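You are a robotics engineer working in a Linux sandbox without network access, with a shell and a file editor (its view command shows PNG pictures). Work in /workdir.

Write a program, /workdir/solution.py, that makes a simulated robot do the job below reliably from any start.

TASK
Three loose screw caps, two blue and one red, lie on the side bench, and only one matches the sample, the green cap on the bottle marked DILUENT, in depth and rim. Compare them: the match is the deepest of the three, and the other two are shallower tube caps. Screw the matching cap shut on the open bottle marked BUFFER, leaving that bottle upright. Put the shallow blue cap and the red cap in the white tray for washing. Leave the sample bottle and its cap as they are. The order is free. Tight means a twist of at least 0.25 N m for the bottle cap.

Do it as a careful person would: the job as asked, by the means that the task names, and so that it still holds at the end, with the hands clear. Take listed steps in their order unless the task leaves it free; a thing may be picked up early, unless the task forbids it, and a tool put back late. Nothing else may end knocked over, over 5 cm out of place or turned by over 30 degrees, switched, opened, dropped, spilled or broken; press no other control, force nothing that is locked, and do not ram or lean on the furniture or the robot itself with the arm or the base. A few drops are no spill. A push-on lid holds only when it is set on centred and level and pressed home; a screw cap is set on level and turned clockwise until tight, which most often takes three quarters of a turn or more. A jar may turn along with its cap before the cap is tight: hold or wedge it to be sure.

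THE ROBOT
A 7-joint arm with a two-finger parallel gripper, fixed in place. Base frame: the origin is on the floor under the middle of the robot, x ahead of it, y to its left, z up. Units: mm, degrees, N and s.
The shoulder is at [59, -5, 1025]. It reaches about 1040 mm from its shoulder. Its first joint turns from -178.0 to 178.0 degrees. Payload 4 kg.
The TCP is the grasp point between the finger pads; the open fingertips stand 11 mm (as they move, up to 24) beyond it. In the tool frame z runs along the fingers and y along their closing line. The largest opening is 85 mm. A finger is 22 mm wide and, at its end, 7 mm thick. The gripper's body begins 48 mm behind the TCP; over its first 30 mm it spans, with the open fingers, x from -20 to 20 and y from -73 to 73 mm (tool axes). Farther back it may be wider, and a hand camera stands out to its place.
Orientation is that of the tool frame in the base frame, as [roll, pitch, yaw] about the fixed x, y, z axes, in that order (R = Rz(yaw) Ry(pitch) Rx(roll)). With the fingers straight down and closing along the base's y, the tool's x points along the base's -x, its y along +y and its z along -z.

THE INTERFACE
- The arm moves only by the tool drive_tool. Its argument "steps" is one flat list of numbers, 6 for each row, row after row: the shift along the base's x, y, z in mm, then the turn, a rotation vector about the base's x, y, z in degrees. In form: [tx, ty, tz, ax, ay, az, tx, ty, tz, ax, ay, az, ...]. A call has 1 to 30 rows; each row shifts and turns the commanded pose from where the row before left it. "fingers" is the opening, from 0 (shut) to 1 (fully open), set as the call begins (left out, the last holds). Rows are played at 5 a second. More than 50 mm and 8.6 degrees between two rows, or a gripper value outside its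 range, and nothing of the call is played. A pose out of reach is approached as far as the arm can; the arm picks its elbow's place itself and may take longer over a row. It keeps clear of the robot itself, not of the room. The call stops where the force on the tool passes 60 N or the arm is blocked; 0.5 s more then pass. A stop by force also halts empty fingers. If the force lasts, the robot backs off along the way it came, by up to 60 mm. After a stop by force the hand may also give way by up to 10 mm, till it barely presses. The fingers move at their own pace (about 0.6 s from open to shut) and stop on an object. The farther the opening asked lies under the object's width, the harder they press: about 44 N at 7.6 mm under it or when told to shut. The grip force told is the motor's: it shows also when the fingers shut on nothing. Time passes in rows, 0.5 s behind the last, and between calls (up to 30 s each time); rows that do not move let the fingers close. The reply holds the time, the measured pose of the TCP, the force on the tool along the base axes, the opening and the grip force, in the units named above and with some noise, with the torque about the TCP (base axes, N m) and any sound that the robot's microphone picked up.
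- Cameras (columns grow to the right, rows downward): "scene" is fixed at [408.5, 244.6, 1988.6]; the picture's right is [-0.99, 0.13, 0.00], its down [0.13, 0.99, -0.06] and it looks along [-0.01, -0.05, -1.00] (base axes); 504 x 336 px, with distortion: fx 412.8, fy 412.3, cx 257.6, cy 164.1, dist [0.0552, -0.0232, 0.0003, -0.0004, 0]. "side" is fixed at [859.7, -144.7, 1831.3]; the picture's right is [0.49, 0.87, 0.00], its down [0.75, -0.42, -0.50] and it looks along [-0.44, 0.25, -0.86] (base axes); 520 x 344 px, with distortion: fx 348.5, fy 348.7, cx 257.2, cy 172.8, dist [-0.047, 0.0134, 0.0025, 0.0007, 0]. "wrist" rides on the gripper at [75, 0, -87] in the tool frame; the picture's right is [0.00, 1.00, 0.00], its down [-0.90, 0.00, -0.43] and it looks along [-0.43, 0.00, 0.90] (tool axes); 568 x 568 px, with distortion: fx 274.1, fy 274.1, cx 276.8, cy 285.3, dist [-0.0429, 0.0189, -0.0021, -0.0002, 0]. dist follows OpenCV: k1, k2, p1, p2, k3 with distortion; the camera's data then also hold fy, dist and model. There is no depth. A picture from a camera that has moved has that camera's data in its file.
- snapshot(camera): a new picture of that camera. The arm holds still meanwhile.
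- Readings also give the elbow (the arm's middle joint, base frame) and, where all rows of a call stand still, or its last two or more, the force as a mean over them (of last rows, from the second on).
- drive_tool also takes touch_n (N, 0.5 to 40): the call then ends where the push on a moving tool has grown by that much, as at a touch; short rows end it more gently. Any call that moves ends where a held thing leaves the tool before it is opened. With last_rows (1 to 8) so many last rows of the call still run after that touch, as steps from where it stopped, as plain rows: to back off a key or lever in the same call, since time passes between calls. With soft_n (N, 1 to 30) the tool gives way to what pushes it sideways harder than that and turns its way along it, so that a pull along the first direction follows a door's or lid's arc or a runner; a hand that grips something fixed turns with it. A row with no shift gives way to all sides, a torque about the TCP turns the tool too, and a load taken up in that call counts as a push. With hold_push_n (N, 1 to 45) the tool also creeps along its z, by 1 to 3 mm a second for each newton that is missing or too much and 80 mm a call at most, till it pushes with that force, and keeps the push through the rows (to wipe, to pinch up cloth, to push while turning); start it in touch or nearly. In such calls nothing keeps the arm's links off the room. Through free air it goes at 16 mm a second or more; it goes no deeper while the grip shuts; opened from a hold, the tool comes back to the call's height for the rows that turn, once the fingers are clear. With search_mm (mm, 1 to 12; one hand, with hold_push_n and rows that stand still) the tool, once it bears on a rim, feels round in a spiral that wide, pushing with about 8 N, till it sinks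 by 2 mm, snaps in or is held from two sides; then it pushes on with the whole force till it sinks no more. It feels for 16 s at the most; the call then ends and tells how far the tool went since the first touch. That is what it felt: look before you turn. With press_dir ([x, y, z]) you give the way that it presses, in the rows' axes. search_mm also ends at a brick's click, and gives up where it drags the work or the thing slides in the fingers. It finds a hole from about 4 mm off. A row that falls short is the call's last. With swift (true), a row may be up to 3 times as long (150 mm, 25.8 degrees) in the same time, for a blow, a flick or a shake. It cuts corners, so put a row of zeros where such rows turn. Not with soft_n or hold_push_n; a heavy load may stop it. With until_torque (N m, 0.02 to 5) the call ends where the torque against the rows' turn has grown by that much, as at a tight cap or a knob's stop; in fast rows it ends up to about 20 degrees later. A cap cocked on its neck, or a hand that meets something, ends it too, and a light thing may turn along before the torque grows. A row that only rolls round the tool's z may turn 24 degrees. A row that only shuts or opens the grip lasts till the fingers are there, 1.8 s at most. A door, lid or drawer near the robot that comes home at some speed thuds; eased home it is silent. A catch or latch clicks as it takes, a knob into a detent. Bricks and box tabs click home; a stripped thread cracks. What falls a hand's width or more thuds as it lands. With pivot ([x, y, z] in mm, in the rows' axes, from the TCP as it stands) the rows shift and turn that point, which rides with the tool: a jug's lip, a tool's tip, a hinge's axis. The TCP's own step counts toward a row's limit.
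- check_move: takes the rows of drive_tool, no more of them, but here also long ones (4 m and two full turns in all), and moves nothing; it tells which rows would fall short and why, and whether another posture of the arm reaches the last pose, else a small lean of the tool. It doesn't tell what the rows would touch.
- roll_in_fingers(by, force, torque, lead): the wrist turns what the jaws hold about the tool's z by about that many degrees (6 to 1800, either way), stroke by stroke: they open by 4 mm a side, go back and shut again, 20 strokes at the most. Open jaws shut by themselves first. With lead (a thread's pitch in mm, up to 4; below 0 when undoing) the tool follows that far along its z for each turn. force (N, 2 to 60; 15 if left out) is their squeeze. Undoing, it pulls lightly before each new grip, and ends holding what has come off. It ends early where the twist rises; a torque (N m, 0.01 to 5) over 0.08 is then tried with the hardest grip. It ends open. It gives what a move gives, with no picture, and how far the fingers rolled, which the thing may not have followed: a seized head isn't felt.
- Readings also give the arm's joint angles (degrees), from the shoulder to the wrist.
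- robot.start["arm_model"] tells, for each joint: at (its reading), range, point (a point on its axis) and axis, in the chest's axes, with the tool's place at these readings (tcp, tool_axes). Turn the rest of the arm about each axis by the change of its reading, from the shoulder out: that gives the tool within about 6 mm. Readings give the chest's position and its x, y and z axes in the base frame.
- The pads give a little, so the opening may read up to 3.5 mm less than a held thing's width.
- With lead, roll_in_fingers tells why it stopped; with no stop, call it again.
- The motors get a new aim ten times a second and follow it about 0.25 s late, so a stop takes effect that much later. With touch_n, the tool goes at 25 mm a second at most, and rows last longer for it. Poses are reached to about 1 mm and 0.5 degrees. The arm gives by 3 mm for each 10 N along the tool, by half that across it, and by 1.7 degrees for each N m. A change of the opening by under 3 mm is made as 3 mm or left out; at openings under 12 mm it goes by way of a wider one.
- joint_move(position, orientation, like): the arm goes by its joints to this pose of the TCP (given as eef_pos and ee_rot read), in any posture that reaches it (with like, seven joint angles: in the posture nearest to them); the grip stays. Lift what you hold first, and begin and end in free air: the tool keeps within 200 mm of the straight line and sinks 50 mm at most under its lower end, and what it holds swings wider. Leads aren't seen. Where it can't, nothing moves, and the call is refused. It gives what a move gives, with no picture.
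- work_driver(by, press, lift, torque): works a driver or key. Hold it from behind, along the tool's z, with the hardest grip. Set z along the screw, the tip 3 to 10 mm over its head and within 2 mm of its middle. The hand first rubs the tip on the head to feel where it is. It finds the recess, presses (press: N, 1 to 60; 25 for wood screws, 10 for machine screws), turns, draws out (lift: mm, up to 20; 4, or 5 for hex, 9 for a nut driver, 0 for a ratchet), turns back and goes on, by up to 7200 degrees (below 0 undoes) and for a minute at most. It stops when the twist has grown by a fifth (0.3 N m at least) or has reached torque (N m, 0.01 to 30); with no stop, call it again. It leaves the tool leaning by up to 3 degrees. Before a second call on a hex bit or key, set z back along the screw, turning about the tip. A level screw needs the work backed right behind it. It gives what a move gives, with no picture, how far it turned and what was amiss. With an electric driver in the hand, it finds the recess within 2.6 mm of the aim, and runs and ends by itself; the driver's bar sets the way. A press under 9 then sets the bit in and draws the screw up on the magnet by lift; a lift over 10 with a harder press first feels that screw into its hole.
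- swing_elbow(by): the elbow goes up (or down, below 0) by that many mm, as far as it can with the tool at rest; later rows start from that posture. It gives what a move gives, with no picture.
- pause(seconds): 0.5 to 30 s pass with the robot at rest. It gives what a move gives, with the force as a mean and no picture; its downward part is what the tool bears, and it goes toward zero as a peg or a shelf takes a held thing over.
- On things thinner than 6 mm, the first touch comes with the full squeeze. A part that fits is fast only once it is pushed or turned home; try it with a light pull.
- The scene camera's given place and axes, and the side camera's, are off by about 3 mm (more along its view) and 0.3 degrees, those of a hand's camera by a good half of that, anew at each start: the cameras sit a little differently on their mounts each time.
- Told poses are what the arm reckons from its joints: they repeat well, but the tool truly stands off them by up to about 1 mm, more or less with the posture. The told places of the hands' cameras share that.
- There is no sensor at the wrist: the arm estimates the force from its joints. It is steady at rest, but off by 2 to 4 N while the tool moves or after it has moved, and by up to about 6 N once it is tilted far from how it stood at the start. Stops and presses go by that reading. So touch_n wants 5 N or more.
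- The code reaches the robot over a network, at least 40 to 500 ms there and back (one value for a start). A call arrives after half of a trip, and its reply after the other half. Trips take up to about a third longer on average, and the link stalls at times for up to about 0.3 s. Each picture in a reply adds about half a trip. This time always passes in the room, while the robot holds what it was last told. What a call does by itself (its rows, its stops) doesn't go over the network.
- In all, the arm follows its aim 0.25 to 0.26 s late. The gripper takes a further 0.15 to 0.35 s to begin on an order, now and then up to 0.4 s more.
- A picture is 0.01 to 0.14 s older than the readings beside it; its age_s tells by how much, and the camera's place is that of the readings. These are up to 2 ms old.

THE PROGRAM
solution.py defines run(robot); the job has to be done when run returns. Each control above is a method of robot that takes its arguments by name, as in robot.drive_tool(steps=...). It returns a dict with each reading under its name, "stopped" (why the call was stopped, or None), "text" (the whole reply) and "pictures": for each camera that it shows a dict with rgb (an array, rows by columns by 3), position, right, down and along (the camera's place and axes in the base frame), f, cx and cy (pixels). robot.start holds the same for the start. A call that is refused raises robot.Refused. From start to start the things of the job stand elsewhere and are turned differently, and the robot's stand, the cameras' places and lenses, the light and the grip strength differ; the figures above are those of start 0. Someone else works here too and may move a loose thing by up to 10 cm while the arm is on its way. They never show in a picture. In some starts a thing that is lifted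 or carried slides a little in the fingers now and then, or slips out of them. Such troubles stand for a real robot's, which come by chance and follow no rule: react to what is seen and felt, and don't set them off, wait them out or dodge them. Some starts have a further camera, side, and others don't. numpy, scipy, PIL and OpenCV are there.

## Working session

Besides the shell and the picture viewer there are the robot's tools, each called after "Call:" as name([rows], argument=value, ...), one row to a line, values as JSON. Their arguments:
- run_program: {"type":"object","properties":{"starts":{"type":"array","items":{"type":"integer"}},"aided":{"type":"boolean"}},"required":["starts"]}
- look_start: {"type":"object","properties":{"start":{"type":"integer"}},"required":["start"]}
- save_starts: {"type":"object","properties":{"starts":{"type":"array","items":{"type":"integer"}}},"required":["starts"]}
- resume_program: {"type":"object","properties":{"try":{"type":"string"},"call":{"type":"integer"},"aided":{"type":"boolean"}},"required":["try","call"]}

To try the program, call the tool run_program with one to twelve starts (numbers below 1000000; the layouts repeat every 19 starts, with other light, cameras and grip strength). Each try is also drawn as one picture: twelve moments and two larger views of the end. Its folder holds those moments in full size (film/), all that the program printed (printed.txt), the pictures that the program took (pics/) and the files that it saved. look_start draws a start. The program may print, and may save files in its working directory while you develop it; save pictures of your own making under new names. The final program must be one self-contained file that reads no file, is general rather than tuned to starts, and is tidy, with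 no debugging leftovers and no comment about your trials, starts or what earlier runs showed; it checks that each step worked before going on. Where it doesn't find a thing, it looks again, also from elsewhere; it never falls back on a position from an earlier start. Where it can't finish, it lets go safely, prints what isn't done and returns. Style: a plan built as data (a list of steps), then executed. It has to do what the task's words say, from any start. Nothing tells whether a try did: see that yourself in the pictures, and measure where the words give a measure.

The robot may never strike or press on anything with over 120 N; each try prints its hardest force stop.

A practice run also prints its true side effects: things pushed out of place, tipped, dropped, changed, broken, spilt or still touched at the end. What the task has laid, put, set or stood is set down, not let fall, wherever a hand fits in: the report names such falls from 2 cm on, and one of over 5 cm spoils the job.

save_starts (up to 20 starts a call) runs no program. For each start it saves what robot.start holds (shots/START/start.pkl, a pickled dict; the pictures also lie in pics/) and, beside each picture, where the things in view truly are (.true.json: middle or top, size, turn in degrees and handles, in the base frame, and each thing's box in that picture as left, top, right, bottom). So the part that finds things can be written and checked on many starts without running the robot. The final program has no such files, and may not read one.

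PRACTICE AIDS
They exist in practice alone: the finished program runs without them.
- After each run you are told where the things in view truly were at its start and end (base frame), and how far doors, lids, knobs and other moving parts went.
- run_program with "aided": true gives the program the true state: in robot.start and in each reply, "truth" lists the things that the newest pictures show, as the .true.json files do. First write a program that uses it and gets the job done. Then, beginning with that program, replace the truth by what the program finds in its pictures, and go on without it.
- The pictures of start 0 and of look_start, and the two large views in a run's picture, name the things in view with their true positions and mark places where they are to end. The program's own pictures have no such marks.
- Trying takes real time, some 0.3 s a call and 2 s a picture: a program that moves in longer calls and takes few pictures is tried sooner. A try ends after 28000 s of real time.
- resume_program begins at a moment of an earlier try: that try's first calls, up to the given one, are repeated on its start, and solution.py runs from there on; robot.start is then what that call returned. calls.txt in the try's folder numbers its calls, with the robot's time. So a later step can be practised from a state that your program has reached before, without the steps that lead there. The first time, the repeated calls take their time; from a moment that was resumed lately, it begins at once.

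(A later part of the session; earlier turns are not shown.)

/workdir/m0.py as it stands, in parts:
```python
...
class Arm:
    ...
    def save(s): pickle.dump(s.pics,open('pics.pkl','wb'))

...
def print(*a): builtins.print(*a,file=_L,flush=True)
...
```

Call:
run_program(starts=[777519,319962,925550,448330,861638,923199,813799,661896])

```text
start 777519: the program ran to its end; ended at 457 s after 265 calls; force stops 0; side effects: none; picture: runs/057_start777519/film.png
truly, at the start (base frame, mm): buffer bottle middle [385.0, 332.0, 966.0], turned 111.0 degrees; tall tube cap middle [559.0, 148.0, 906.0], turned -135.0 degrees; reagent reservoir middle [275.0, 507.0, 921.0], turned 62.0 degrees; tall tube cap middle [559.0, 262.0, 906.0], turned -135.0 degrees; diluent bottle middle [665.0, 119.0, 966.0], turned 33.0 degrees; bottle cap middle [445.0, 290.0, 908.0], turned -135.0 degrees; stirrer plate heat dial middle [515.0, 395.0, 950.0], turned to 270.0 degrees (shut 270.0, open 0.0); stirrer plate stir dial middle [579.0, 331.0, 950.0], turned to 0.0 degrees (shut 0.0, open 180.0); tall tube middle [392.0, 583.0, 959.0], turned -135.0 degrees; tall tube stand middle [354.0, 622.0, 925.0], turned -135.0 degrees; bottle cap middle [665.0, 119.0, 1028.0], turned 33.0 degrees; stirrer plate middle [647.0, 463.0, 950.0], turned -45.0 degrees; tall tube middle [315.0, 661.0, 959.0], turned -135.0 degrees
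truly, at the end (base frame, mm): buffer bottle middle [390.0, 332.0, 966.0], turned -46.0 degrees; tall tube cap middle [264.0, 485.0, 910.0], turned -100.0 degrees; reagent reservoir middle [275.0, 507.0, 921.0], turned 62.0 degrees; tall tube cap middle [287.0, 529.0, 910.0], turned -151.0 degrees; diluent bottle middle [665.0, 119.0, 966.0], turned 33.0 degrees; bottle cap middle [665.0, 119.0, 1028.0], turned 33.0 degrees; lab balance tare button middle [927.0, 22.0, 961.0], slid to -0.0 (shut 0.0, open 2.0)
truly, parts that move: stirrer plate heat dial turns from 270 (shut) to 0 (open) degrees: 270 at the start, 270 to 270 on the way, 270 at the end; stirrer plate stir dial turns from 0 (shut) to 180 (open) degrees: 0 at the start, 0 to 0 on the way, 0 at the end; lab balance tare button slides from 0 (shut) to 2 (open) mm: -0 at the start, -0 to -0 on the way, -0 at the end; bench cleaner bottle trigger turns from 0 (shut) to 20 (open) degrees: -0 at the start, -0 to -0 on the way, -0 at the end
The cap took a twist of about 0.38 N m.
Done.

start 319962: the program ran to its end; ended at 372 s after 224 calls; force stops 0; side effects: none; picture: runs/057_start319962/film.png
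truly, at the start (base frame, mm): buffer bottle middle [407.0, 141.0, 966.0], turned -108.0 degrees; tall tube cap middle [594.0, -28.0, 906.0], turned -135.0 degrees; reagent reservoir middle [319.0, 326.0, 921.0], turned 132.0 degrees; tall tube cap middle [594.0, 85.0, 906.0], turned -135.0 degrees; diluent bottle middle [681.0, -59.0, 966.0], turned -101.0 degrees; tall tube middle [428.0, 407.0, 959.0], turned -135.0 degrees; tall tube middle [350.0, 484.0, 959.0], turned -135.0 degrees; tall tube stand middle [389.0, 446.0, 925.0], turned -135.0 degrees; sponge middle [155.0, 438.0, 916.0]; stirrer plate heat dial middle [550.0, 218.0, 950.0], turned to 270.0 degrees (shut 270.0, open 0.0); bottle cap middle [481.0, 113.0, 908.0], turned -135.0 degrees; stirrer plate stir dial middle [614.0, 155.0, 950.0], turned to 0.0 degrees (shut 0.0, open 180.0); bench cleaner bottle middle [233.0, 615.0, 1012.0], turned -65.0 degrees; conical flask middle [537.0, 509.0, 972.0], turned -45.0 degrees; stirrer plate middle [682.0, 286.0, 950.0], turned -45.0 degrees
truly, at the end (base frame, mm): buffer bottle middle [407.0, 141.0, 966.0], turned 168.0 degrees; tall tube cap middle [334.0, 306.0, 910.0], turned -126.0 degrees; reagent reservoir middle [319.0, 326.0, 921.0], turned 132.0 degrees; tall tube cap middle [302.0, 344.0, 910.0], turned -70.0 degrees; diluent bottle middle [681.0, -59.0, 966.0], turned -101.0 degrees; bottle cap middle [681.0, -59.0, 1028.0], turned -101.0 degrees
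truly, parts that move: stirrer plate heat dial turns from 270 (shut) to 0 (open) degrees: 270 at the start, 270 to 270 on the way, 270 at the end; stirrer plate stir dial turns from 0 (shut) to 180 (open) degrees: 0 at the start, 0 to 0 on the way, 0 at the end; bench cleaner bottle trigger turns from 0 (shut) to 20 (open) degrees: -0 at the start, -0 to -0 on the way, -0 at the end
The cap took a twist of about 0.34 N m.
Done.

start 925550: the program ran to its end; ended at 459 s after 221 calls; force stops 0; side effects: none; picture: runs/057_start925550/film.png
truly, at the start (base frame, mm): buffer bottle middle [331.0, 236.0, 966.0], turned 114.0 degrees; tall tube cap middle [594.0, 43.0, 906.0], turned -135.0 degrees; reagent reservoir middle [298.0, 445.0, 921.0], turned -41.0 degrees; tall tube cap middle [594.0, 156.0, 906.0], turned -135.0 degrees; diluent bottle middle [533.0, 108.0, 966.0], turned -5.0 degrees; tall tube middle [428.0, 477.0, 959.0], turned -135.0 degrees; bottle cap middle [481.0, 184.0, 908.0], turned -135.0 degrees; bottle cap middle [533.0, 108.0, 1028.0], turned -5.0 degrees; sponge middle [155.0, 509.0, 916.0]; stirrer plate heat dial middle [550.0, 289.0, 950.0], turned to 270.0 degrees (shut 270.0, open 0.0); tall tube middle [350.0, 555.0, 959.0], turned -135.0 degrees; tall tube stand middle [389.0, 516.0, 925.0], turned -135.0 degrees; stirrer plate stir dial middle [614.0, 225.0, 950.0], turned to 0.0 degrees (shut 0.0, open 180.0); bench cleaner bottle middle [233.0, 686.0, 1012.0], turned -65.0 degrees; bench cleaner bottle trigger middle [220.0, 714.0, 1080.0], turned to -0.0 degrees (shut 0.0, open 20.0)
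truly, at the end (base frame, mm): buffer bottle middle [332.0, 238.0, 966.0], turned 30.0 degrees; tall tube cap middle [278.0, 458.0, 910.0], turned 9.0 degrees; reagent reservoir middle [298.0, 445.0, 921.0], turned -41.0 degrees; tall tube cap middle [315.0, 426.0, 910.0], turned -68.0 degrees; diluent bottle middle [533.0, 108.0, 966.0], turned -5.0 degrees; bottle cap middle [533.0, 108.0, 1028.0], turned -5.0 degrees; stirrer plate stir dial middle [614.0, 225.0, 950.0], turned to 0.0 degrees (shut 0.0, open 180.0)
truly, parts that move: stirrer plate heat dial turns from 270 (shut) to 0 (open) degrees: 270 at the start, 270 to 270 on the way, 270 at the end; stirrer plate stir dial turns from 0 (shut) to 180 (open) degrees: 0 at the start, 0 to 0 on the way, 0 at the end; bench cleaner bottle trigger turns from 0 (shut) to 20 (open) degrees: -0 at the start, -0 to -0 on the way, -0 at the end; lab balance tare button slides from 0 (shut) to 2 (open) mm: -0 at the start, -0 to -0 on the way, -0 at the end
The cap took a twist of about 0.32 N m.
Done.

start 448330: the program ran to its end; ended at 498 s after 295 calls; force stops 0; side effects: none; picture: runs/057_start448330/film.png
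truly, at the start (base frame, mm): buffer bottle middle [591.0, 508.0, 966.0], turned -147.0 degrees; tall tube cap middle [665.0, 113.0, 906.0], turned -135.0 degrees; reagent reservoir middle [347.0, 527.0, 921.0], turned -150.0 degrees; tall tube cap middle [665.0, 226.0, 906.0], turned -135.0 degrees; diluent bottle middle [963.0, 246.0, 966.0], turned 16.0 degrees; bottle cap middle [551.0, 255.0, 908.0], turned -135.0 degrees; stirrer plate heat dial middle [621.0, 360.0, 950.0], turned to 270.0 degrees (shut 270.0, open 0.0); stirrer plate stir dial middle [685.0, 296.0, 950.0], turned to 0.0 degrees (shut 0.0, open 180.0)
truly, at the end (base frame, mm): buffer bottle middle [591.0, 508.0, 966.0], turned 128.0 degrees; tall tube cap middle [326.0, 515.0, 910.0], turned -117.0 degrees; reagent reservoir middle [347.0, 527.0, 921.0], turned -150.0 degrees; tall tube cap middle [369.0, 537.0, 910.0], turned -156.0 degrees; diluent bottle middle [963.0, 246.0, 966.0], turned 16.0 degrees
truly, parts that move: stirrer plate heat dial turns from 270 (shut) to 0 (open) degrees: 270 at the start, 270 to 270 on the way, 270 at the end; stirrer plate stir dial turns from 0 (shut) to 180 (open) degrees: 0 at the start, 0 to 0 on the way, 0 at the end; bench cleaner bottle trigger turns from 0 (shut) to 20 (open) degrees: -0 at the start, -0 to -0 on the way, -0 at the end; lab balance tare button slides from 0 (shut) to 2 (open) mm: -0 at the start, -0 to -0 on the way, -0 at the end
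The cap took a twist of about 0.32 N m.
Done.

start 861638: the program ran to its end; ended at 500 s after 271 calls; force stops 0; side effects: none; picture: runs/057_start861638/film.png
truly, at the start (base frame, mm): buffer bottle middle [517.0, 431.0, 966.0], turned 125.0 degrees; tall tube cap middle [559.0, 7.0, 906.0], turned -135.0 degrees; reagent reservoir middle [204.0, 276.0, 921.0], turned -60.0 degrees; tall tube cap middle [559.0, 120.0, 906.0], turned -135.0 degrees; diluent bottle middle [862.0, 186.0, 966.0], turned -153.0 degrees; tall tube middle [392.0, 442.0, 959.0], turned -135.0 degrees; tall tube middle [315.0, 520.0, 959.0], turned -135.0 degrees; sponge middle [120.0, 474.0, 916.0]; tall tube stand middle [354.0, 481.0, 925.0], turned -135.0 degrees; stirrer plate heat dial middle [515.0, 253.0, 950.0], turned to 270.0 degrees (shut 270.0, open 0.0); bottle cap middle [445.0, 148.0, 908.0], turned -135.0 degrees; bench cleaner bottle middle [198.0, 651.0, 1012.0], turned -65.0 degrees; conical flask middle [502.0, 544.0, 972.0], turned -45.0 degrees; stirrer plate stir dial middle [579.0, 190.0, 950.0], turned to 0.0 degrees (shut 0.0, open 180.0)
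truly, at the end (base frame, mm): buffer bottle middle [517.0, 430.0, 966.0], turned 40.0 degrees; tall tube cap middle [194.0, 297.0, 910.0], turned -10.0 degrees; reagent reservoir middle [204.0, 277.0, 921.0], turned -60.0 degrees; tall tube cap middle [217.0, 256.0, 910.0], turned -58.0 degrees; diluent bottle middle [862.0, 186.0, 966.0], turned -153.0 degrees
truly, parts that move: stirrer plate heat dial turns from 270 (shut) to 0 (open) degrees: 270 at the start, 270 to 270 on the way, 270 at the end; stirrer plate stir dial turns from 0 (shut) to 180 (open) degrees: 0 at the start, 0 to 0 on the way, 0 at the end; lab balance tare button slides from 0 (shut) to 2 (open) mm: -0 at the start, -0 to -0 on the way, -0 at the end; bench cleaner bottle trigger turns from 0 (shut) to 20 (open) degrees: -0 at the start, -0 to -0 on the way, -0 at the end
The cap took a twist of about 0.37 N m.
Done.

start 923199: the program ran to its end; ended at 419 s after 217 calls; force stops 0; side effects: none; picture: runs/057_start923199/film.png
truly, at the start (base frame, mm): buffer bottle middle [445.0, 270.0, 966.0], turned 5.0 degrees; tall tube cap middle [665.0, 43.0, 906.0], turned -135.0 degrees; reagent reservoir middle [331.0, 366.0, 921.0], turned 141.0 degrees; tall tube cap middle [665.0, 156.0, 906.0], turned -135.0 degrees; diluent bottle middle [815.0, 200.0, 966.0], turned -29.0 degrees; bottle cap middle [552.0, 184.0, 908.0], turned -135.0 degrees; stirrer plate heat dial middle [621.0, 289.0, 950.0], turned to 270.0 degrees (shut 270.0, open 0.0); stirrer plate stir dial middle [685.0, 225.0, 950.0], turned to 0.0 degrees (shut 0.0, open 180.0)
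truly, at the end (base frame, mm): buffer bottle middle [449.0, 268.0, 966.0], turned -80.0 degrees; tall tube cap middle [348.0, 350.0, 910.0], turned 9.0 degrees; reagent reservoir middle [331.0, 367.0, 921.0], turned 141.0 degrees; tall tube cap middle [312.0, 381.0, 910.0], turned -65.0 degrees; diluent bottle middle [815.0, 200.0, 966.0], turned -29.0 degrees
truly, parts that move: stirrer plate heat dial turns from 270 (shut) to 0 (open) degrees: 270 at the start, 270 to 270 on the way, 270 at the end; stirrer plate stir dial turns from 0 (shut) to 180 (open) degrees: 0 at the start, 0 to 0 on the way, 0 at the end; bench cleaner bottle trigger turns from 0 (shut) to 20 (open) degrees: -0 at the start, -0 to -0 on the way, -0 at the end
The cap took a twist of about 0.32 N m.
Done.

start 813799: the program ran to its end; ended at 392 s after 222 calls; force stops 0; side effects: none; picture: runs/057_start813799/film.png
truly, at the start (base frame, mm): buffer bottle middle [353.0, 400.0, 966.0], turned 82.0 degrees; tall tube cap middle [453.0, 43.0, 906.0], turned -135.0 degrees; reagent reservoir middle [145.0, 340.0, 921.0], turned 54.0 degrees; tall tube cap middle [453.0, 156.0, 906.0], turned -135.0 degrees; diluent bottle middle [639.0, 38.0, 966.0], turned -68.0 degrees; stirrer plate heat dial middle [409.0, 289.0, 950.0], turned to 270.0 degrees (shut 270.0, open 0.0); bottle cap middle [339.0, 184.0, 908.0], turned -135.0 degrees; stirrer plate stir dial middle [473.0, 225.0, 950.0], turned to 0.0 degrees (shut 0.0, open 180.0); tall tube middle [286.0, 477.0, 959.0], turned -135.0 degrees; stirrer plate middle [541.0, 357.0, 950.0], turned -45.0 degrees; tall tube stand middle [247.0, 516.0, 925.0], turned -135.0 degrees; tall tube middle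 [208.0, 555.0, 959.0], turned -135.0 degrees; bottle cap middle [639.0, 38.0, 1028.0], turned -68.0 degrees
truly, at the end (base frame, mm): buffer bottle middle [357.0, 397.0, 966.0], turned -4.0 degrees; tall tube cap middle [132.0, 320.0, 910.0], turned -76.0 degrees; reagent reservoir middle [145.0, 340.0, 921.0], turned 54.0 degrees; tall tube cap middle [161.0, 359.0, 910.0], turned -123.0 degrees; diluent bottle middle [639.0, 38.0, 966.0], turned -68.0 degrees; bottle cap middle [639.0, 38.0, 1028.0], turned -68.0 degrees; lab balance tare button middle [821.0, -84.0, 961.0], slid to -0.0 (shut 0.0, open 2.0); lab balance side door middle [935.0, -29.0, 1092.0], slid to 0.0 (shut 0.0, open 108.0); rack record card middle [778.0, -283.0, 900.0], turned -43.0 degrees; balance pan middle [864.0, 44.0, 993.0], turned -45.0 degrees
truly, parts that move: stirrer plate heat dial turns from 270 (shut) to 0 (open) degrees: 270 at the start, 270 to 270 on the way, 270 at the end; stirrer plate stir dial turns from 0 (shut) to 180 (open) degrees: 0 at the start, 0 to 0 on the way, 0 at the end; lab balance tare button slides from 0 (shut) to 2 (open) mm: -0 at the start, -0 to -0 on the way, -0 at the end; lab balance side door slides from 0 (shut) to 108 (open) mm: 0 at the start, 0 to 0 on the way, 0 at the end; bench cleaner bottle trigger turns from 0 (shut) to 20 (open) degrees: -0 at the start, -0 to -0 on the way, -0 at the end
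The cap took a twist of about 0.34 N m.
Done.

start 661896: the program ran to its end; ended at 379 s after 226 calls; force stops 0; side effects: none; picture: runs/057_start661896/film.png
truly, at the start (base frame, mm): buffer bottle middle [350.0, 275.0, 966.0], turned 174.0 degrees; tall tube cap middle [559.0, 78.0, 906.0], turned -135.0 degrees; reagent reservoir middle [231.0, 408.0, 921.0], turned -89.0 degrees; tall tube cap middle [559.0, 191.0, 906.0], turned -135.0 degrees; diluent bottle middle [808.0, 344.0, 966.0], turned -143.0 degrees; bottle cap middle [445.0, 219.0, 908.0], turned -135.0 degrees; stirrer plate heat dial middle [515.0, 324.0, 950.0], turned to 270.0 degrees (shut 270.0, open 0.0); tall tube middle [392.0, 513.0, 959.0], turned -135.0 degrees; stirrer plate stir dial middle [579.0, 261.0, 950.0], turned to 0.0 degrees (shut 0.0, open 180.0); tall tube stand middle [354.0, 552.0, 925.0], turned -135.0 degrees; tall tube middle [315.0, 590.0, 959.0], turned -135.0 degrees; sponge middle [120.0, 544.0, 916.0]
truly, at the end (base frame, mm): buffer bottle middle [355.0, 274.0, 966.0], turned 90.0 degrees; tall tube cap middle [232.0, 384.0, 910.0], turned -55.0 degrees; reagent reservoir middle [231.0, 408.0, 921.0], turned -90.0 degrees; tall tube cap middle [232.0, 432.0, 910.0], turned -120.0 degrees; diluent bottle middle [808.0, 344.0, 966.0], turned -143.0 degrees; stirrer plate stir dial middle [579.0, 261.0, 950.0], turned to 0.0 degrees (shut 0.0, open 180.0); bottle cap middle [355.0, 274.0, 1029.0], turned 42.0 degrees; lab balance tare button middle [927.0, -48.0, 961.0], slid to -0.0 (shut 0.0, open 2.0); stirrer plate heat dial middle [515.0, 324.0, 950.0], turned to 270.0 degrees (shut 270.0, open 0.0); bottle cap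 middle [808.0, 344.0, 1028.0], turned -144.0 degrees; balance pan middle [970.0, 79.0, 993.0], turned -45.0 degrees
truly, parts that move: stirrer plate heat dial turns from 270 (shut) to 0 (open) degrees: 270 at the start, 270 to 270 on the way, 270 at the end; stirrer plate stir dial turns from 0 (shut) to 180 (open) degrees: 0 at the start, 0 to 0 on the way, 0 at the end; lab balance tare button slides from 0 (shut) to 2 (open) mm: -0 at the start, -0 to -0 on the way, -0 at the end; bench cleaner bottle trigger turns from 0 (shut) to 20 (open) degrees: -0 at the start, -0 to -0 on the way, -0 at the end
The cap took a twist of about 0.37 N m.
Done.
```

Call:
run_program(starts=[38013,581700,312015,810006,66466,197210,142872,464840])

```text
start 38013: the program ran to its end; ended at 390 s after 226 calls; force stops 0; side effects: none; picture: runs/058_start38013/film.png
truly, at the start (base frame, mm): buffer bottle middle [476.0, 392.0, 966.0], turned -22.0 degrees; tall tube cap middle [594.0, 42.0, 906.0], turned -135.0 degrees; reagent reservoir middle [359.0, 323.0, 921.0], turned 133.0 degrees; tall tube cap middle [594.0, 156.0, 906.0], turned -135.0 degrees; diluent bottle middle [891.0, 199.0, 966.0], turned 73.0 degrees; bottle cap middle [481.0, 184.0, 908.0], turned -135.0 degrees; stirrer plate stir dial middle [614.0, 225.0, 950.0], turned to 0.0 degrees (shut 0.0, open 180.0)
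truly, at the end (base frame, mm): buffer bottle middle [481.0, 389.0, 966.0], turned -107.0 degrees; tall tube cap middle [375.0, 305.0, 910.0], turned -7.0 degrees; reagent reservoir middle [359.0, 323.0, 921.0], turned 133.0 degrees; tall tube cap middle [343.0, 340.0, 910.0], turned -49.0 degrees; diluent bottle middle [891.0, 199.0, 966.0], turned 73.0 degrees
truly, parts that move: stirrer plate stir dial turns from 0 (shut) to 180 (open) degrees: 0 at the start, 0 to 0 on the way, 0 at the end; stirrer plate heat dial turns from 270 (shut) to 0 (open) degrees: 270 at the start, 270 to 270 on the way, 270 at the end; bench cleaner bottle trigger turns from 0 (shut) to 20 (open) degrees: -0 at the start, -0 to -0 on the way, -0 at the end; lab balance tare button slides from 0 (shut) to 2 (open) mm: -0 at the start, -0 to -0 on the way, -0 at the end
The cap took a twist of about 0.38 N m.
Done.

start 581700: the program ran to its end; ended at 490 s after 229 calls; force stops 0; side effects: none; picture: runs/058_start581700/film.png
truly, at the start (base frame, mm): buffer bottle middle [529.0, 356.0, 966.0], turned 105.0 degrees; tall tube cap middle [594.0, -28.0, 906.0], turned -135.0 degrees; reagent reservoir middle [372.0, 294.0, 921.0], turned 120.0 degrees; tall tube cap middle [594.0, 85.0, 906.0], turned -135.0 degrees; diluent bottle middle [693.0, -97.0, 966.0], turned 31.0 degrees; bottle cap middle [481.0, 113.0, 908.0], turned -135.0 degrees; stirrer plate heat dial middle [550.0, 218.0, 950.0], turned to 270.0 degrees (shut 270.0, open 0.0); stirrer plate stir dial middle [614.0, 155.0, 950.0], turned to 0.0 degrees (shut 0.0, open 180.0); bottle cap middle [693.0, -97.0, 1028.0], turned 31.0 degrees; tall tube middle [428.0, 407.0, 959.0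], turned -135.0 degrees; stirrer plate middle [682.0, 286.0, 950.0], turned -45.0 degrees
truly, at the end (base frame, mm): buffer bottle middle [533.0, 353.0, 966.0], turned 20.0 degrees; tall tube cap middle [384.0, 273.0, 910.0], turned -22.0 degrees; reagent reservoir middle [372.0, 294.0, 921.0], turned 120.0 degrees; tall tube cap middle [361.0, 314.0, 910.0], turned -73.0 degrees; diluent bottle middle [693.0, -97.0, 966.0], turned 31.0 degrees; bottle cap middle [693.0, -97.0, 1028.0], turned 31.0 degrees
truly, parts that move: stirrer plate heat dial turns from 270 (shut) to 0 (open) degrees: 270 at the start, 270 to 270 on the way, 270 at the end; stirrer plate stir dial turns from 0 (shut) to 180 (open) degrees: 0 at the start, 0 to 0 on the way, 0 at the end; bench cleaner bottle trigger turns from 0 (shut) to 20 (open) degrees: -0 at the start, -0 to -0 on the way, -0 at the end; lab balance tare button slides from 0 (shut) to 2 (open) mm: -0 at the start, -0 to -0 on the way, -0 at the end
The cap took a twist of about 0.33 N m.
Done.

start 312015: the program ran to its end; ended at 514 s after 285 calls; force stops 0; side effects: none; picture: runs/058_start312015/film.png
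truly, at the start (base frame, mm): buffer bottle middle [555.0, 455.0, 966.0], turned -64.0 degrees; tall tube cap middle [629.0, 78.0, 906.0], turned -135.0 degrees; reagent reservoir middle [370.0, 433.0, 921.0], turned 62.0 degrees; tall tube cap middle [629.0, 191.0, 906.0], turned -135.0 degrees; diluent bottle middle [845.0, 79.0, 966.0], turned 83.0 degrees; sponge middle [191.0, 545.0, 916.0]; tall tube middle [463.0, 513.0, 959.0], turned -135.0 degrees; tall tube middle [385.0, 591.0, 959.0], turned -135.0 degrees; tall tube stand middle [424.0, 552.0, 925.0], turned -135.0 degrees; bottle cap middle [516.0, 219.0, 908.0], turned -135.0 degrees; stirrer plate heat dial middle [586.0, 324.0, 950.0], turned to 270.0 degrees (shut 270.0, open 0.0); bench cleaner bottle middle [269.0, 721.0, 1012.0], turned -65.0 degrees
truly, at the end (base frame, mm): buffer bottle middle [554.0, 456.0, 966.0], turned -149.0 degrees; tall tube cap middle [383.0, 453.0, 910.0], turned -80.0 degrees; reagent reservoir middle [371.0, 433.0, 921.0], turned 62.0 degrees; tall tube cap middle [360.0, 411.0, 910.0], turned 18.0 degrees; diluent bottle middle [845.0, 79.0, 966.0], turned 83.0 degrees; bottle cap middle [845.0, 79.0, 1028.0], turned 83.0 degrees
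truly, parts that move: stirrer plate heat dial turns from 270 (shut) to 0 (open) degrees: 270 at the start, 270 to 270 on the way, 270 at the end; stirrer plate stir dial turns from 0 (shut) to 180 (open) degrees: 0 at the start, 0 to 0 on the way, 0 at the end; bench cleaner bottle trigger turns from 0 (shut) to 20 (open) degrees: -0 at the start, -0 to -0 on the way, -0 at the end; lab balance tare button slides from 0 (shut) to 2 (open) mm: -0 at the start, -0 to -0 on the way, -0 at the end
The cap took a twist of about 0.31 N m.
Done.

start 810006: the program ran to its end; ended at 407 s after 219 calls; force stops 0; side effects: none; picture: runs/058_start810006/film.png
truly, at the start (base frame, mm): buffer bottle middle [284.0, 175.0, 966.0], turned -129.0 degrees; tall tube cap middle [523.0, 42.0, 906.0], turned -135.0 degrees; reagent reservoir middle [202.0, 343.0, 921.0], turned 46.0 degrees; tall tube cap middle [523.0, 156.0, 906.0], turned -135.0 degrees; diluent bottle middle [740.0, 158.0, 966.0], turned 175.0 degrees; bottle cap middle [410.0, 184.0, 908.0], turned -135.0 degrees
truly, at the end (base frame, mm): buffer bottle middle [287.0, 172.0, 966.0], turned 147.0 degrees; tall tube cap middle [185.0, 324.0, 910.0], turned -88.0 degrees; reagent reservoir middle [202.0, 343.0, 921.0], turned 46.0 degrees; tall tube cap middle [220.0, 360.0, 910.0], turned -158.0 degrees; diluent bottle middle [740.0, 158.0, 966.0], turned 175.0 degrees; bottle cap middle [740.0, 158.0, 1028.0], turned 175.0 degrees; lab balance tare button middle [892.0, -84.0, 961.0], slid to -0.0 (shut 0.0, open 2.0); stirrer plate stir dial middle [543.0, 225.0, 950.0], turned to 0.0 degrees (shut 0.0, open 180.0); balance pan middle [934.0, 43.0, 993.0], turned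 -45.0 degrees; lab balance side door middle [1005.0, -29.0, 1092.0], slid to 0.0 (shut 0.0, open 108.0); bottle cap middle [287.0, 172.0, 1029.0], turned 28.0 degrees
truly, parts that move: lab balance tare button slides from 0 (shut) to 2 (open) mm: -0 at the start, -0 to -0 on the way, -0 at the end; stirrer plate stir dial turns from 0 (shut) to 180 (open) degrees: 0 at the start, 0 to 0 on the way, 0 at the end; stirrer plate heat dial turns from 270 (shut) to 0 (open) degrees: 270 at the start, 270 to 270 on the way, 270 at the end; lab balance side door slides from 0 (shut) to 108 (open) mm: 0 at the start, 0 to 0 on the way, 0 at the end; bench cleaner bottle trigger turns from 0 (shut) to 20 (open) degrees: -0 at the start, -0 to -0 on the way, -0 at the end
The cap took a twist of about 0.42 N m.
Done.

start 66466: the program ran to its end; ended at 531 s after 320 calls; force stops 0; side effects: none; picture: runs/058_start66466/film.png
truly, at the start (base frame, mm): buffer bottle middle [555.0, 449.0, 966.0], turned 104.0 degrees; tall tube cap middle [629.0, 78.0, 906.0], turned -135.0 degrees; reagent reservoir middle [289.0, 363.0, 921.0], turned -113.0 degrees; tall tube cap middle [629.0, 191.0, 906.0], turned -135.0 degrees; diluent bottle middle [958.0, 253.0, 966.0], turned 154.0 degrees; bottle cap middle [516.0, 219.0, 908.0], turned -135.0 degrees; stirrer plate heat dial middle [586.0, 324.0, 950.0], turned to 270.0 degrees (shut 270.0, open 0.0); tall tube middle [463.0, 513.0, 959.0], turned -135.0 degrees; stirrer plate stir dial middle [649.0, 261.0, 950.0], turned to 0.0 degrees (shut 0.0, open 180.0); tall tube stand middle [424.0, 552.0, 925.0], turned -135.0 degrees; tall tube middle [385.0, 591.0, 959.0], turned -135.0 degrees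; sponge middle [191.0, 545.0, 916.0]; stirrer plate middle [717.0, 392.0, 950.0], turned -45.0 degrees; conical flask middle [573.0, 615.0, 972.0], turned -45.0 degrees
truly, at the end (base frame, mm): buffer bottle middle [555.0, 448.0, 966.0], turned -52.0 degrees; tall tube cap middle [281.0, 341.0, 910.0], turned -80.0 degrees; reagent reservoir middle [289.0, 363.0, 921.0], turned -113.0 degrees; tall tube cap middle [298.0, 387.0, 910.0], turned -115.0 degrees; diluent bottle middle [958.0, 253.0, 966.0], turned 154.0 degrees
truly, parts that move: stirrer plate heat dial turns from 270 (shut) to 0 (open) degrees: 270 at the start, 270 to 270 on the way, 270 at the end; stirrer plate stir dial turns from 0 (shut) to 180 (open) degrees: 0 at the start, 0 to 0 on the way, 0 at the end; bench cleaner bottle trigger turns from 0 (shut) to 20 (open) degrees: -0 at the start, -0 to -0 on the way, -0 at the end; lab balance tare button slides from 0 (shut) to 2 (open) mm: -0 at the start, -0 to -0 on the way, -0 at the end
The cap took a twist of about 0.43 N m.
Done.

start 197210: the program ran to its end; ended at 414 s after 226 calls; force stops 0; side effects: none; picture: runs/058_start197210/film.png
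truly, at the start (base frame, mm): buffer bottle middle [442.0, 292.0, 966.0], turned 4.0 degrees; tall tube cap middle [559.0, -64.0, 906.0], turned -135.0 degrees; reagent reservoir middle [283.0, 249.0, 921.0], turned 32.0 degrees; tall tube cap middle [559.0, 50.0, 906.0], turned -135.0 degrees; diluent bottle middle [707.0, 31.0, 966.0], turned -125.0 degrees; tall tube middle [392.0, 371.0, 959.0], turned -135.0 degrees; tall tube stand middle [353.0, 410.0, 925.0], turned -135.0 degrees; tall tube middle [315.0, 449.0, 959.0], turned -135.0 degrees; stirrer plate heat dial middle [515.0, 183.0, 950.0], turned to 270.0 degrees (shut 270.0, open 0.0); conical flask middle [502.0, 474.0, 972.0], turned -45.0 degrees; bottle cap middle [445.0, 78.0, 908.0], turned -135.0 degrees; stirrer plate stir dial middle [579.0, 119.0, 950.0], turned to 0.0 degrees (shut 0.0, open 180.0); sponge middle [120.0, 403.0, 916.0]; stirrer plate middle [647.0, 251.0, 950.0], turned -45.0 degrees; bench cleaner bottle middle [198.0, 580.0, 1012.0], turned -65.0 degrees; measuring cylinder middle [445.0, 615.0, 1025.0], turned -45.0 degrees
truly, at the end (base frame, mm): buffer bottle middle [447.0, 292.0, 966.0], turned -81.0 degrees; tall tube cap middle [304.0, 260.0, 910.0], turned -95.0 degrees; reagent reservoir middle [283.0, 249.0, 921.0], turned 32.0 degrees; tall tube cap middle [263.0, 234.0, 910.0], turned -149.0 degrees; diluent bottle middle [707.0, 31.0, 966.0], turned -125.0 degrees; bottle cap middle [707.0, 31.0, 1028.0], turned -125.0 degrees; stirrer plate stir dial middle [579.0, 119.0, 950.0], turned to 0.0 degrees (shut 0.0, open 180.0); stirrer plate heat dial middle [515.0, 183.0, 950.0], turned to 270.0 degrees (shut 270.0, open 0.0); lab balance tare button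 middle [927.0, -190.0, 961.0], slid to -0.0 (shut 0.0, open 2.0)
truly, parts that move: stirrer plate heat dial turns from 270 (shut) to 0 (open) degrees: 270 at the start, 270 to 270 on the way, 270 at the end; stirrer plate stir dial turns from 0 (shut) to 180 (open) degrees: 0 at the start, 0 to 0 on the way, 0 at the end; bench cleaner bottle trigger turns from 0 (shut) to 20 (open) degrees: -0 at the start, -0 to -0 on the way, -0 at the end; lab balance tare button slides from 0 (shut) to 2 (open) mm: -0 at the start, -0 to -0 on the way, -0 at the end
The cap took a twist of about 0.32 N m.
Done.

start 142872: the program ran to its end; ended at 413 s after 227 calls; force stops 0; side effects: none; picture: runs/058_start142872/film.png
truly, at the start (base frame, mm): buffer bottle middle [305.0, 296.0, 966.0], turned -56.0 degrees; tall tube cap middle [629.0, 78.0, 906.0], turned -135.0 degrees; reagent reservoir middle [421.0, 352.0, 921.0], turned -31.0 degrees; tall tube cap middle [629.0, 191.0, 906.0], turned -135.0 degrees; diluent bottle middle [876.0, 309.0, 966.0], turned 134.0 degrees; bottle cap middle [516.0, 219.0, 908.0], turned -135.0 degrees; stirrer plate heat dial middle [586.0, 324.0, 950.0], turned to 270.0 degrees (shut 270.0, open 0.0); stirrer plate stir dial middle [649.0, 261.0, 950.0], turned to 0.0 degrees (shut 0.0, open 180.0)
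truly, at the end (base frame, mm): buffer bottle middle [303.0, 296.0, 966.0], turned -140.0 degrees; tall tube cap middle [401.0, 363.0, 910.0], turned -175.0 degrees; reagent reservoir middle [421.0, 352.0, 921.0], turned -31.0 degrees; tall tube cap middle [443.0, 336.0, 910.0], turned 122.0 degrees; diluent bottle middle [876.0, 309.0, 966.0], turned 134.0 degrees; stirrer plate stir dial middle [649.0, 261.0, 950.0], turned to 0.0 degrees (shut 0.0, open 180.0)
truly, parts that move: stirrer plate heat dial turns from 270 (shut) to 0 (open) degrees: 270 at the start, 270 to 270 on the way, 270 at the end; stirrer plate stir dial turns from 0 (shut) to 180 (open) degrees: 0 at the start, 0 to 0 on the way, 0 at the end; bench cleaner bottle trigger turns from 0 (shut) to 20 (open) degrees: -0 at the start, -0 to -0 on the way, -0 at the end; lab balance tare button slides from 0 (shut) to 2 (open) mm: -0 at the start, -0 to -0 on the way, -0 at the end
The cap took a twist of about 0.39 N m.
Done.

start 464840: the program ran to its end; ended at 429 s after 224 calls; force stops 0; side effects: none; picture: runs/058_start464840/film.png
truly, at the start (base frame, mm): buffer bottle middle [558.0, 301.0, 966.0], turned 18.0 degrees; tall tube cap middle [700.0, 78.0, 906.0], turned -135.0 degrees; reagent reservoir middle [437.0, 414.0, 921.0], turned -170.0 degrees; tall tube cap middle [700.0, 191.0, 906.0], turned -135.0 degrees; diluent bottle middle [858.0, 86.0, 966.0], turned -104.0 degrees; bottle cap middle [587.0, 219.0, 908.0], turned -135.0 degrees; stirrer plate heat dial middle [656.0, 324.0, 950.0], turned to 270.0 degrees (shut 270.0, open 0.0); tall tube middle [534.0, 513.0, 959.0], turned -135.0 degrees; sponge middle [262.0, 544.0, 916.0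]; stirrer plate stir dial middle [720.0, 261.0, 950.0], turned to 0.0 degrees (shut 0.0, open 180.0); tall tube stand middle [495.0, 552.0, 925.0], turned -135.0 degrees; tall tube middle [456.0, 590.0, 959.0], turned -135.0 degrees
truly, at the end (base frame, mm): buffer bottle middle [557.0, 296.0, 966.0], turned -67.0 degrees; tall tube cap middle [414.0, 408.0, 910.0], turned -131.0 degrees; reagent reservoir middle [437.0, 415.0, 921.0], turned -170.0 degrees; tall tube cap middle [461.0, 417.0, 910.0], turned -172.0 degrees; diluent bottle middle [858.0, 86.0, 966.0], turned -104.0 degrees; bottle cap middle [858.0, 86.0, 1028.0], turned -104.0 degrees
truly, parts that move: stirrer plate heat dial turns from 270 (shut) to 0 (open) degrees: 270 at the start, 270 to 270 on the way, 270 at the end; stirrer plate stir dial turns from 0 (shut) to 180 (open) degrees: 0 at the start, 0 to 0 on the way, 0 at the end; bench cleaner bottle trigger turns from 0 (shut) to 20 (open) degrees: -0 at the start, -0 to -0 on the way, -0 at the end; lab balance tare button slides from 0 (shut) to 2 (open) mm: -0 at the start, -0 to -0 on the way, -0 at the end
The cap took a twist of about 0.34 N m.
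Done.
```

```bash
cd /workdir && ls runs/058_start66466/film | tr '\n' ' '; python - <<'E'
import glob
from PIL import Image, ImageDraw
runs=sorted(glob.glob('runs/057_*'))+sorted(glob.glob('runs/058_*'))
W=Image.new('RGB',(4*378,4*300))
for i,r in enumerate(runs):
    fs=sorted(f for f in glob.glob(r+'/film/*.png') )
    im=Image.open(fs[-1]).convert('RGB')
    if i==0: print(fs[-3:],im.size)
    w,h=im.size
    im=im.crop((int(w*.12),0,int(w*.88),h)).resize((378,300),Image.LANCZOS)
    ImageDraw.Draw(im).text((4,4),r.split('start')[1],fill=(255,255,0))
    W.paste(im,(378*(i%4),300*(i//4)))
W.save('v/ends.png')
E
for d in runs/057_* runs/058_*; do echo -n "$(basename $d): $(wc -l < $d/calls.txt) $(cmp -s $d/solution.py solution.py && echo same); "; done
```

```text
00_0s.png 01_26s.png 02_65s.png 03_92s.png 04_134s.png 05_170s.png 06_201s.png 07_254s.png 08_303s.png 09_374s.png 10_441s.png 11_531s.png ['runs/057_start319962/film/09_268s.png', 'runs/057_start319962/film/10_318s.png', 'runs/057_start319962/film/11_372s.png'] (640, 400)
057_start319962: 224 same; 057_start448330: 295 same; 057_start661896: 226 same; 057_start777519: 265 same; 057_start813799: 222 same; 057_start861638: 271 same; 057_start923199: 217 same; 057_start925550: 221 same; 058_start142872: 227 same; 058_start197210: 226 same; 058_start312015: 285 same; 058_start38013: 226 same; 058_start464840: 224 same; 058_start581700: 229 same; 058_start66466: 320 same; 058_start810006: 219 same; 
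```

View /workdir/v/ends.png

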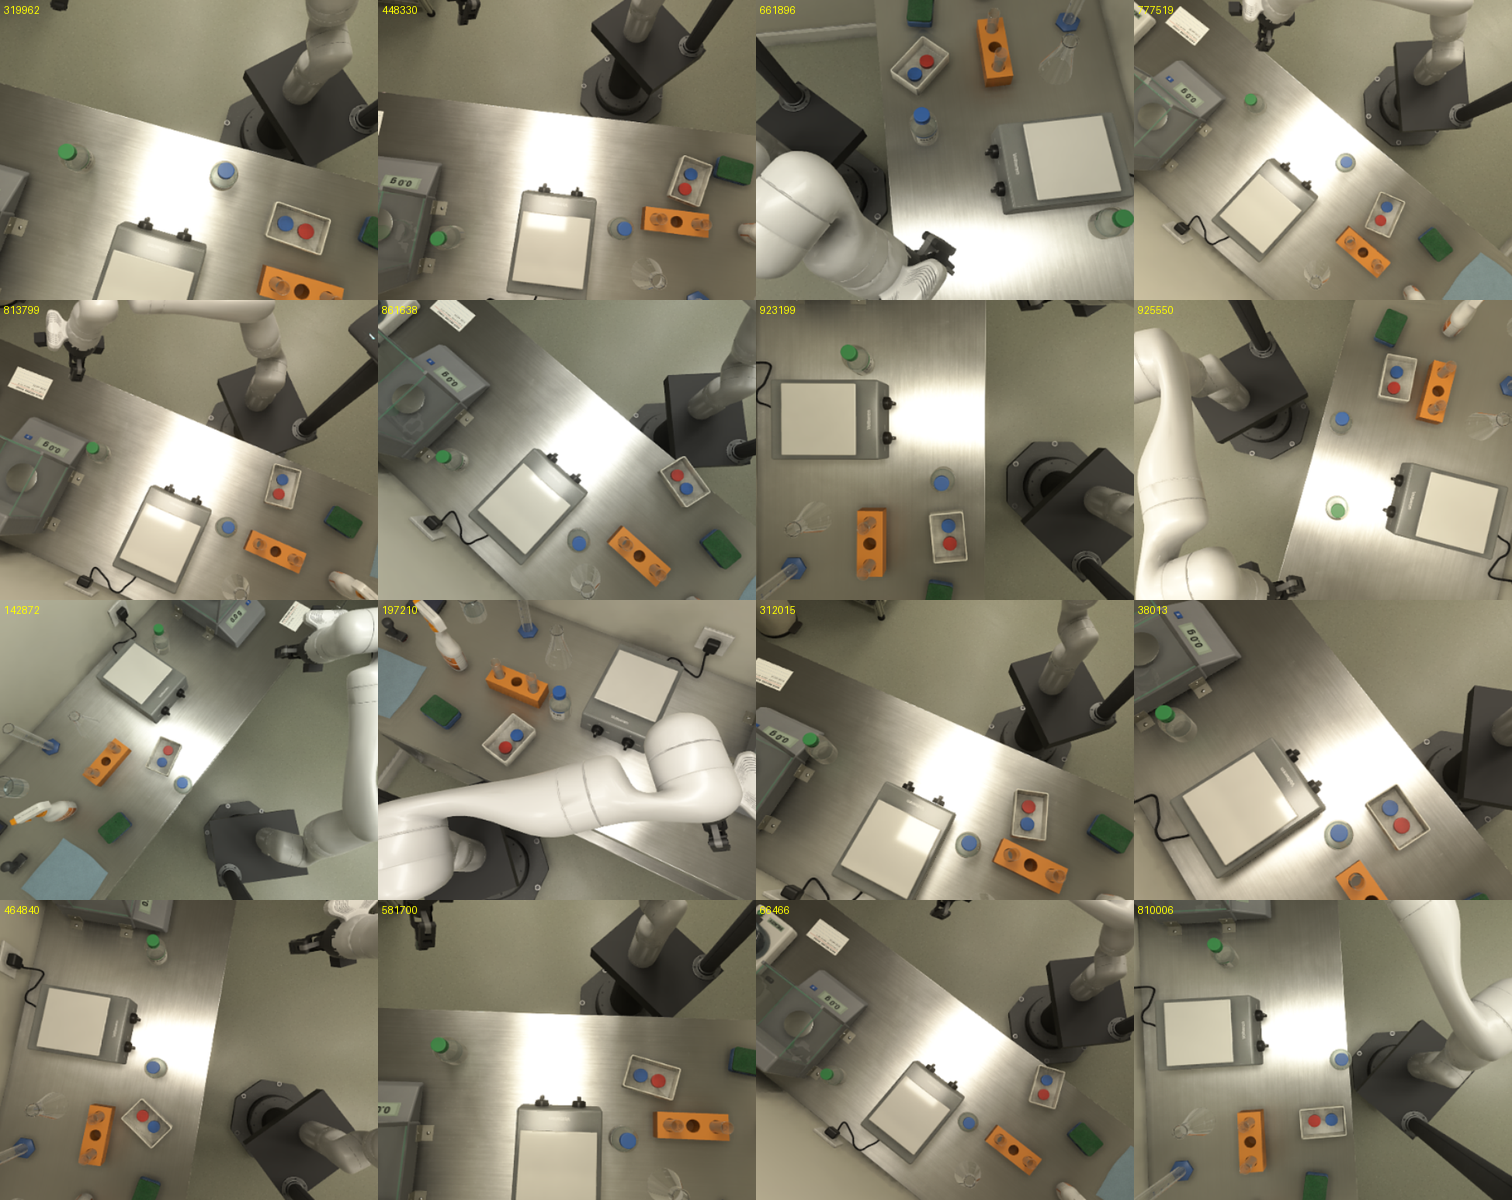

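```bash
cd /workdir && cat > solution.py <<'E'
def run(robot):
    r = robot.snapshot(camera="wrist")
    t = r.get("truth") or []
    t = t.get("things", t) if isinstance(t, dict) else t
    b = [x for x in t if x["name"] == "buffer bottle"]
    for x in t:
        if x["name"] == "bottle cap" and b and abs(x["centre"][0]-b[0]["centre"][0]) < 20:
            print("cap", x["centre"], "tilt", x["tilt"], "bottle", b[0]["centre"], b[0]["tilt"], "rel", (x["yaw"]-b[0]["yaw"]) % 360)
E
cat t45.py | head -20; awk '{print $1,$2,$4}' runs/057_start777519/calls.txt | sed -n 175,226p | tr '\n' ';'
```

```text
from an import *
import sys
s,L=load(sys.argv[1]); prev=None
for i,e in enumerate(L):
    k=e['know']; c=k['caps']['matching']
    T=[(np.round(t['centre']).tolist(),t['tilt']) for t in things(e['reply']) if t['name']=='bottle cap' and abs(t['centre'][2]-1028)>1]
    cur=(c[4],None if c[0] is None else np.round(c[0]).tolist(),None if c[1] is None else round(c[1]),c[2] and round(c[2],1))
    if cur!=prev or e['reply'].get('stopped') and 'left' in e['reply']['stopped']:
        print(i,'>'.join(x for x in e['stack'][-5:] if x not in('drive','go')),cur,T,e['reply'].get('eef_pos'),(e['reply'].get('stopped') or '')[:50])
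    prev=cur
175 335.3 drive_tool;176 336.6 drive_tool;177 337.8 drive_tool;178 339.0 drive_tool;179 340.2 drive_tool;180 341.6 drive_tool;181 342.7 drive_tool;182 344.0 drive_tool;183 345.2 drive_tool;184 345.3 snapshot;185 351.1 drive_tool;186 351.2 snapshot;187 352.2 drive_tool;188 355.4 drive_tool;189 356.6 drive_tool;190 357.9 drive_tool;191 359.1 drive_tool;192 360.3 drive_tool;193 361.6 drive_tool;194 362.8 drive_tool;195 364.0 drive_tool;196 365.2 drive_tool;197 368.1 drive_tool;198 371.9 drive_tool;199 376.8 drive_tool;200 378.7 drive_tool;201 379.9 drive_tool;202 381.1 drive_tool;203 382.4 drive_tool;204 383.6 drive_tool;205 384.8 drive_tool;206 386.2 drive_tool;207 387.4 drive_tool;208 388.6 drive_tool;209 389.9 drive_tool;210 391.1 drive_tool;211 392.3 drive_tool;212 393.5 drive_tool;213 394.8 drive_tool;214 396.0 drive_tool;215 397.2 drive_tool;216 398.5 drive_tool;217 399.7 drive_tool;218 400.9 drive_tool;219 401.9 drive_tool;220 402.9 drive_tool;221 403.1 snapshot;222 408.6 drive_tool;223 408.8 snapshot;224 410.4 drive_tool;225 417.0 drive_tool;226 418.6 drive_tool;
```

Call:
resume_program(try="057_start777519", call=255, aided=true)

```text
start 777519: the program ran to its end; ended at 448 s after 1 calls; force stops 0; side effects: none; picture: runs/059_start777519/film.png
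truly, at the start (base frame, mm): buffer bottle middle [385.0, 332.0, 966.0], turned 111.0 degrees; tall tube cap middle [559.0, 148.0, 906.0], turned -135.0 degrees; reagent reservoir middle [275.0, 507.0, 921.0], turned 62.0 degrees; tall tube cap middle [559.0, 262.0, 906.0], turned -135.0 degrees; diluent bottle middle [665.0, 119.0, 966.0], turned 33.0 degrees; bottle cap middle [445.0, 290.0, 908.0], turned -135.0 degrees; stirrer plate heat dial middle [515.0, 395.0, 950.0], turned to 270.0 degrees (shut 270.0, open 0.0); stirrer plate stir dial middle [579.0, 331.0, 950.0], turned to 0.0 degrees (shut 0.0, open 180.0); tall tube middle [392.0, 583.0, 959.0], turned -135.0 degrees; tall tube stand middle [354.0, 622.0, 925.0], turned -135.0 degrees; bottle cap middle [665.0, 119.0, 1028.0], turned 33.0 degrees; stirrer plate middle [647.0, 463.0, 950.0], turned -45.0 degrees; tall tube middle [315.0, 661.0, 959.0], turned -135.0 degrees
truly, at the end (base frame, mm): buffer bottle middle [390.0, 332.0, 966.0], turned -46.0 degrees; tall tube cap middle [264.0, 485.0, 910.0], turned -100.0 degrees; reagent reservoir middle [275.0, 507.0, 921.0], turned 62.0 degrees; tall tube cap middle [287.0, 529.0, 910.0], turned -151.0 degrees; diluent bottle middle [665.0, 119.0, 966.0], turned 33.0 degrees; bottle cap middle [390.0, 332.0, 1029.0], turned -15.0 degrees; tall tube middle [392.0, 583.0, 959.0], turned -135.0 degrees; tall tube middle [315.0, 661.0, 959.0], turned -135.0 degrees; tall tube stand middle [354.0, 622.0, 925.0], turned -135.0 degrees; stirrer plate heat dial middle [515.0, 395.0, 950.0], turned to 270.0 degrees (shut 270.0, open 0.0); sponge middle [120.0, 615.0, 916.0]; bench cleaner bottle middle [198.0, 792.0, 1012.0], turned -65.0 degrees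; conical flask middle [502.0, 686.0, 972.0], turned -45.0 degrees; stirrer plate stir dial middle [579.0, 331.0, 950.0], turned to 0.0 degrees (shut 0.0, open 180.0); measuring cylinder middle [445.0, 827.0, 1025.0], turned -45.0 degrees
truly, parts that move: stirrer plate heat dial turns from 270 (shut) to 0 (open) degrees: 270 at the start, 270 to 270 on the way, 270 at the end; stirrer plate stir dial turns from 0 (shut) to 180 (open) degrees: 0 at the start, 0 to 0 on the way, 0 at the end; lab balance tare button slides from 0 (shut) to 2 (open) mm: -0 at the start, -0 to -0 on the way, -0 at the end
cap [390.0, 332.0, 1029.0] tilt 0 bottle [390.0, 332.0, 966.0] 0 rel 31.0
```

Call:
resume_program(try="058_start66466", call=277, aided=true)

```text
start 66466: the program ran to its end; ended at 489 s after 1 calls; force stops 0; side effects: none; picture: runs/060_start66466/film.png
truly, at the start (base frame, mm): buffer bottle middle [555.0, 449.0, 966.0], turned 104.0 degrees; tall tube cap middle [629.0, 78.0, 906.0], turned -135.0 degrees; reagent reservoir middle [289.0, 363.0, 921.0], turned -113.0 degrees; tall tube cap middle [629.0, 191.0, 906.0], turned -135.0 degrees; diluent bottle middle [958.0, 253.0, 966.0], turned 154.0 degrees; bottle cap middle [516.0, 219.0, 908.0], turned -135.0 degrees; stirrer plate heat dial middle [586.0, 324.0, 950.0], turned to 270.0 degrees (shut 270.0, open 0.0); tall tube middle [463.0, 513.0, 959.0], turned -135.0 degrees; stirrer plate stir dial middle [649.0, 261.0, 950.0], turned to 0.0 degrees (shut 0.0, open 180.0); tall tube stand middle [424.0, 552.0, 925.0], turned -135.0 degrees; tall tube middle [385.0, 591.0, 959.0], turned -135.0 degrees; sponge middle [191.0, 545.0, 916.0]; stirrer plate middle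 [717.0, 392.0, 950.0], turned -45.0 degrees; conical flask middle [573.0, 615.0, 972.0], turned -45.0 degrees
truly, at the end (base frame, mm): buffer bottle middle [555.0, 448.0, 966.0], turned -52.0 degrees; tall tube cap middle [281.0, 341.0, 910.0], turned -80.0 degrees; reagent reservoir middle [289.0, 363.0, 921.0], turned -113.0 degrees; tall tube cap middle [298.0, 387.0, 910.0], turned -115.0 degrees; diluent bottle middle [958.0, 253.0, 966.0], turned 154.0 degrees; bottle cap middle [555.0, 448.0, 1029.0], turned -33.0 degrees; stirrer plate heat dial middle [586.0, 324.0, 950.0], turned to 270.0 degrees (shut 270.0, open 0.0); stirrer plate middle [717.0, 392.0, 950.0], turned -45.0 degrees; tall tube middle [463.0, 513.0, 959.0], turned -135.0 degrees; stirrer plate stir dial middle [649.0, 261.0, 950.0], turned to 0.0 degrees (shut 0.0, open 180.0); conical flask middle [573.0, 615.0, 972.0], turned -45.0 degrees; tall tube stand middle [424.0, 552.0, 925.0], turned -135.0 degrees; tall tube middle [385.0, 591.0, 959.0], turned -135.0 degrees; stirrer plate cord middle [905.0, 455.0, 922.0]; measuring cylinder middle [516.0, 757.0, 1025.0], turned -45.0 degrees; stirrer plate plug middle [960.0, 437.0, 1030.0], turned -45.0 degrees
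truly, parts that move: stirrer plate heat dial turns from 270 (shut) to 0 (open) degrees: 270 at the start, 270 to 270 on the way, 270 at the end; stirrer plate stir dial turns from 0 (shut) to 180 (open) degrees: 0 at the start, 0 to 0 on the way, 0 at the end; lab balance tare button slides from 0 (shut) to 2 (open) mm: -0 at the start, -0 to -0 on the way, -0 at the end
cap [555.0, 448.0, 1029.0] tilt 0 bottle [555.0, 448.0, 966.0] 0 rel 19.0
```

```bash
cd /workdir && cp main.py solution.py && cmp solution.py runs/058_start464840/solution.py && echo "identical to the last tried version" && python -c "import solution; print(callable(solution.run))" && grep -n -E "open\(|pickle|truth|print\(" solution.py; cat runs/057_*/printed.txt runs/058_*/printed.txt | sort | uniq -c
```

```text
identical to the last tried version
True
435:def lies_open(view, xy, top):
937:                cap.open_up = lies_open(view, cap.xy, cap.top)
1229:                print(f"The cap took a twist of about {twist:.2f} N m.")
1275:        print(f"Trying to {name}: {trouble}.")
1296:    print("Not done: " + "; ".join(undone) + "." if undone else "Done.")
     16 Done.
      1 The cap took a twist of about 0.31 N m.
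      4 The cap took a twist of about 0.32 N m.
      1 The cap took a twist of about 0.33 N m.
      3 The cap took a twist of about 0.34 N m.
      2 The cap took a twist of about 0.37 N m.
      2 The cap took a twist of about 0.38 N m.
      1 The cap took a twist of about 0.39 N m.
      1 The cap took a twist of about 0.42 N m.
      1 The cap took a twist of about 0.43 N m.
```

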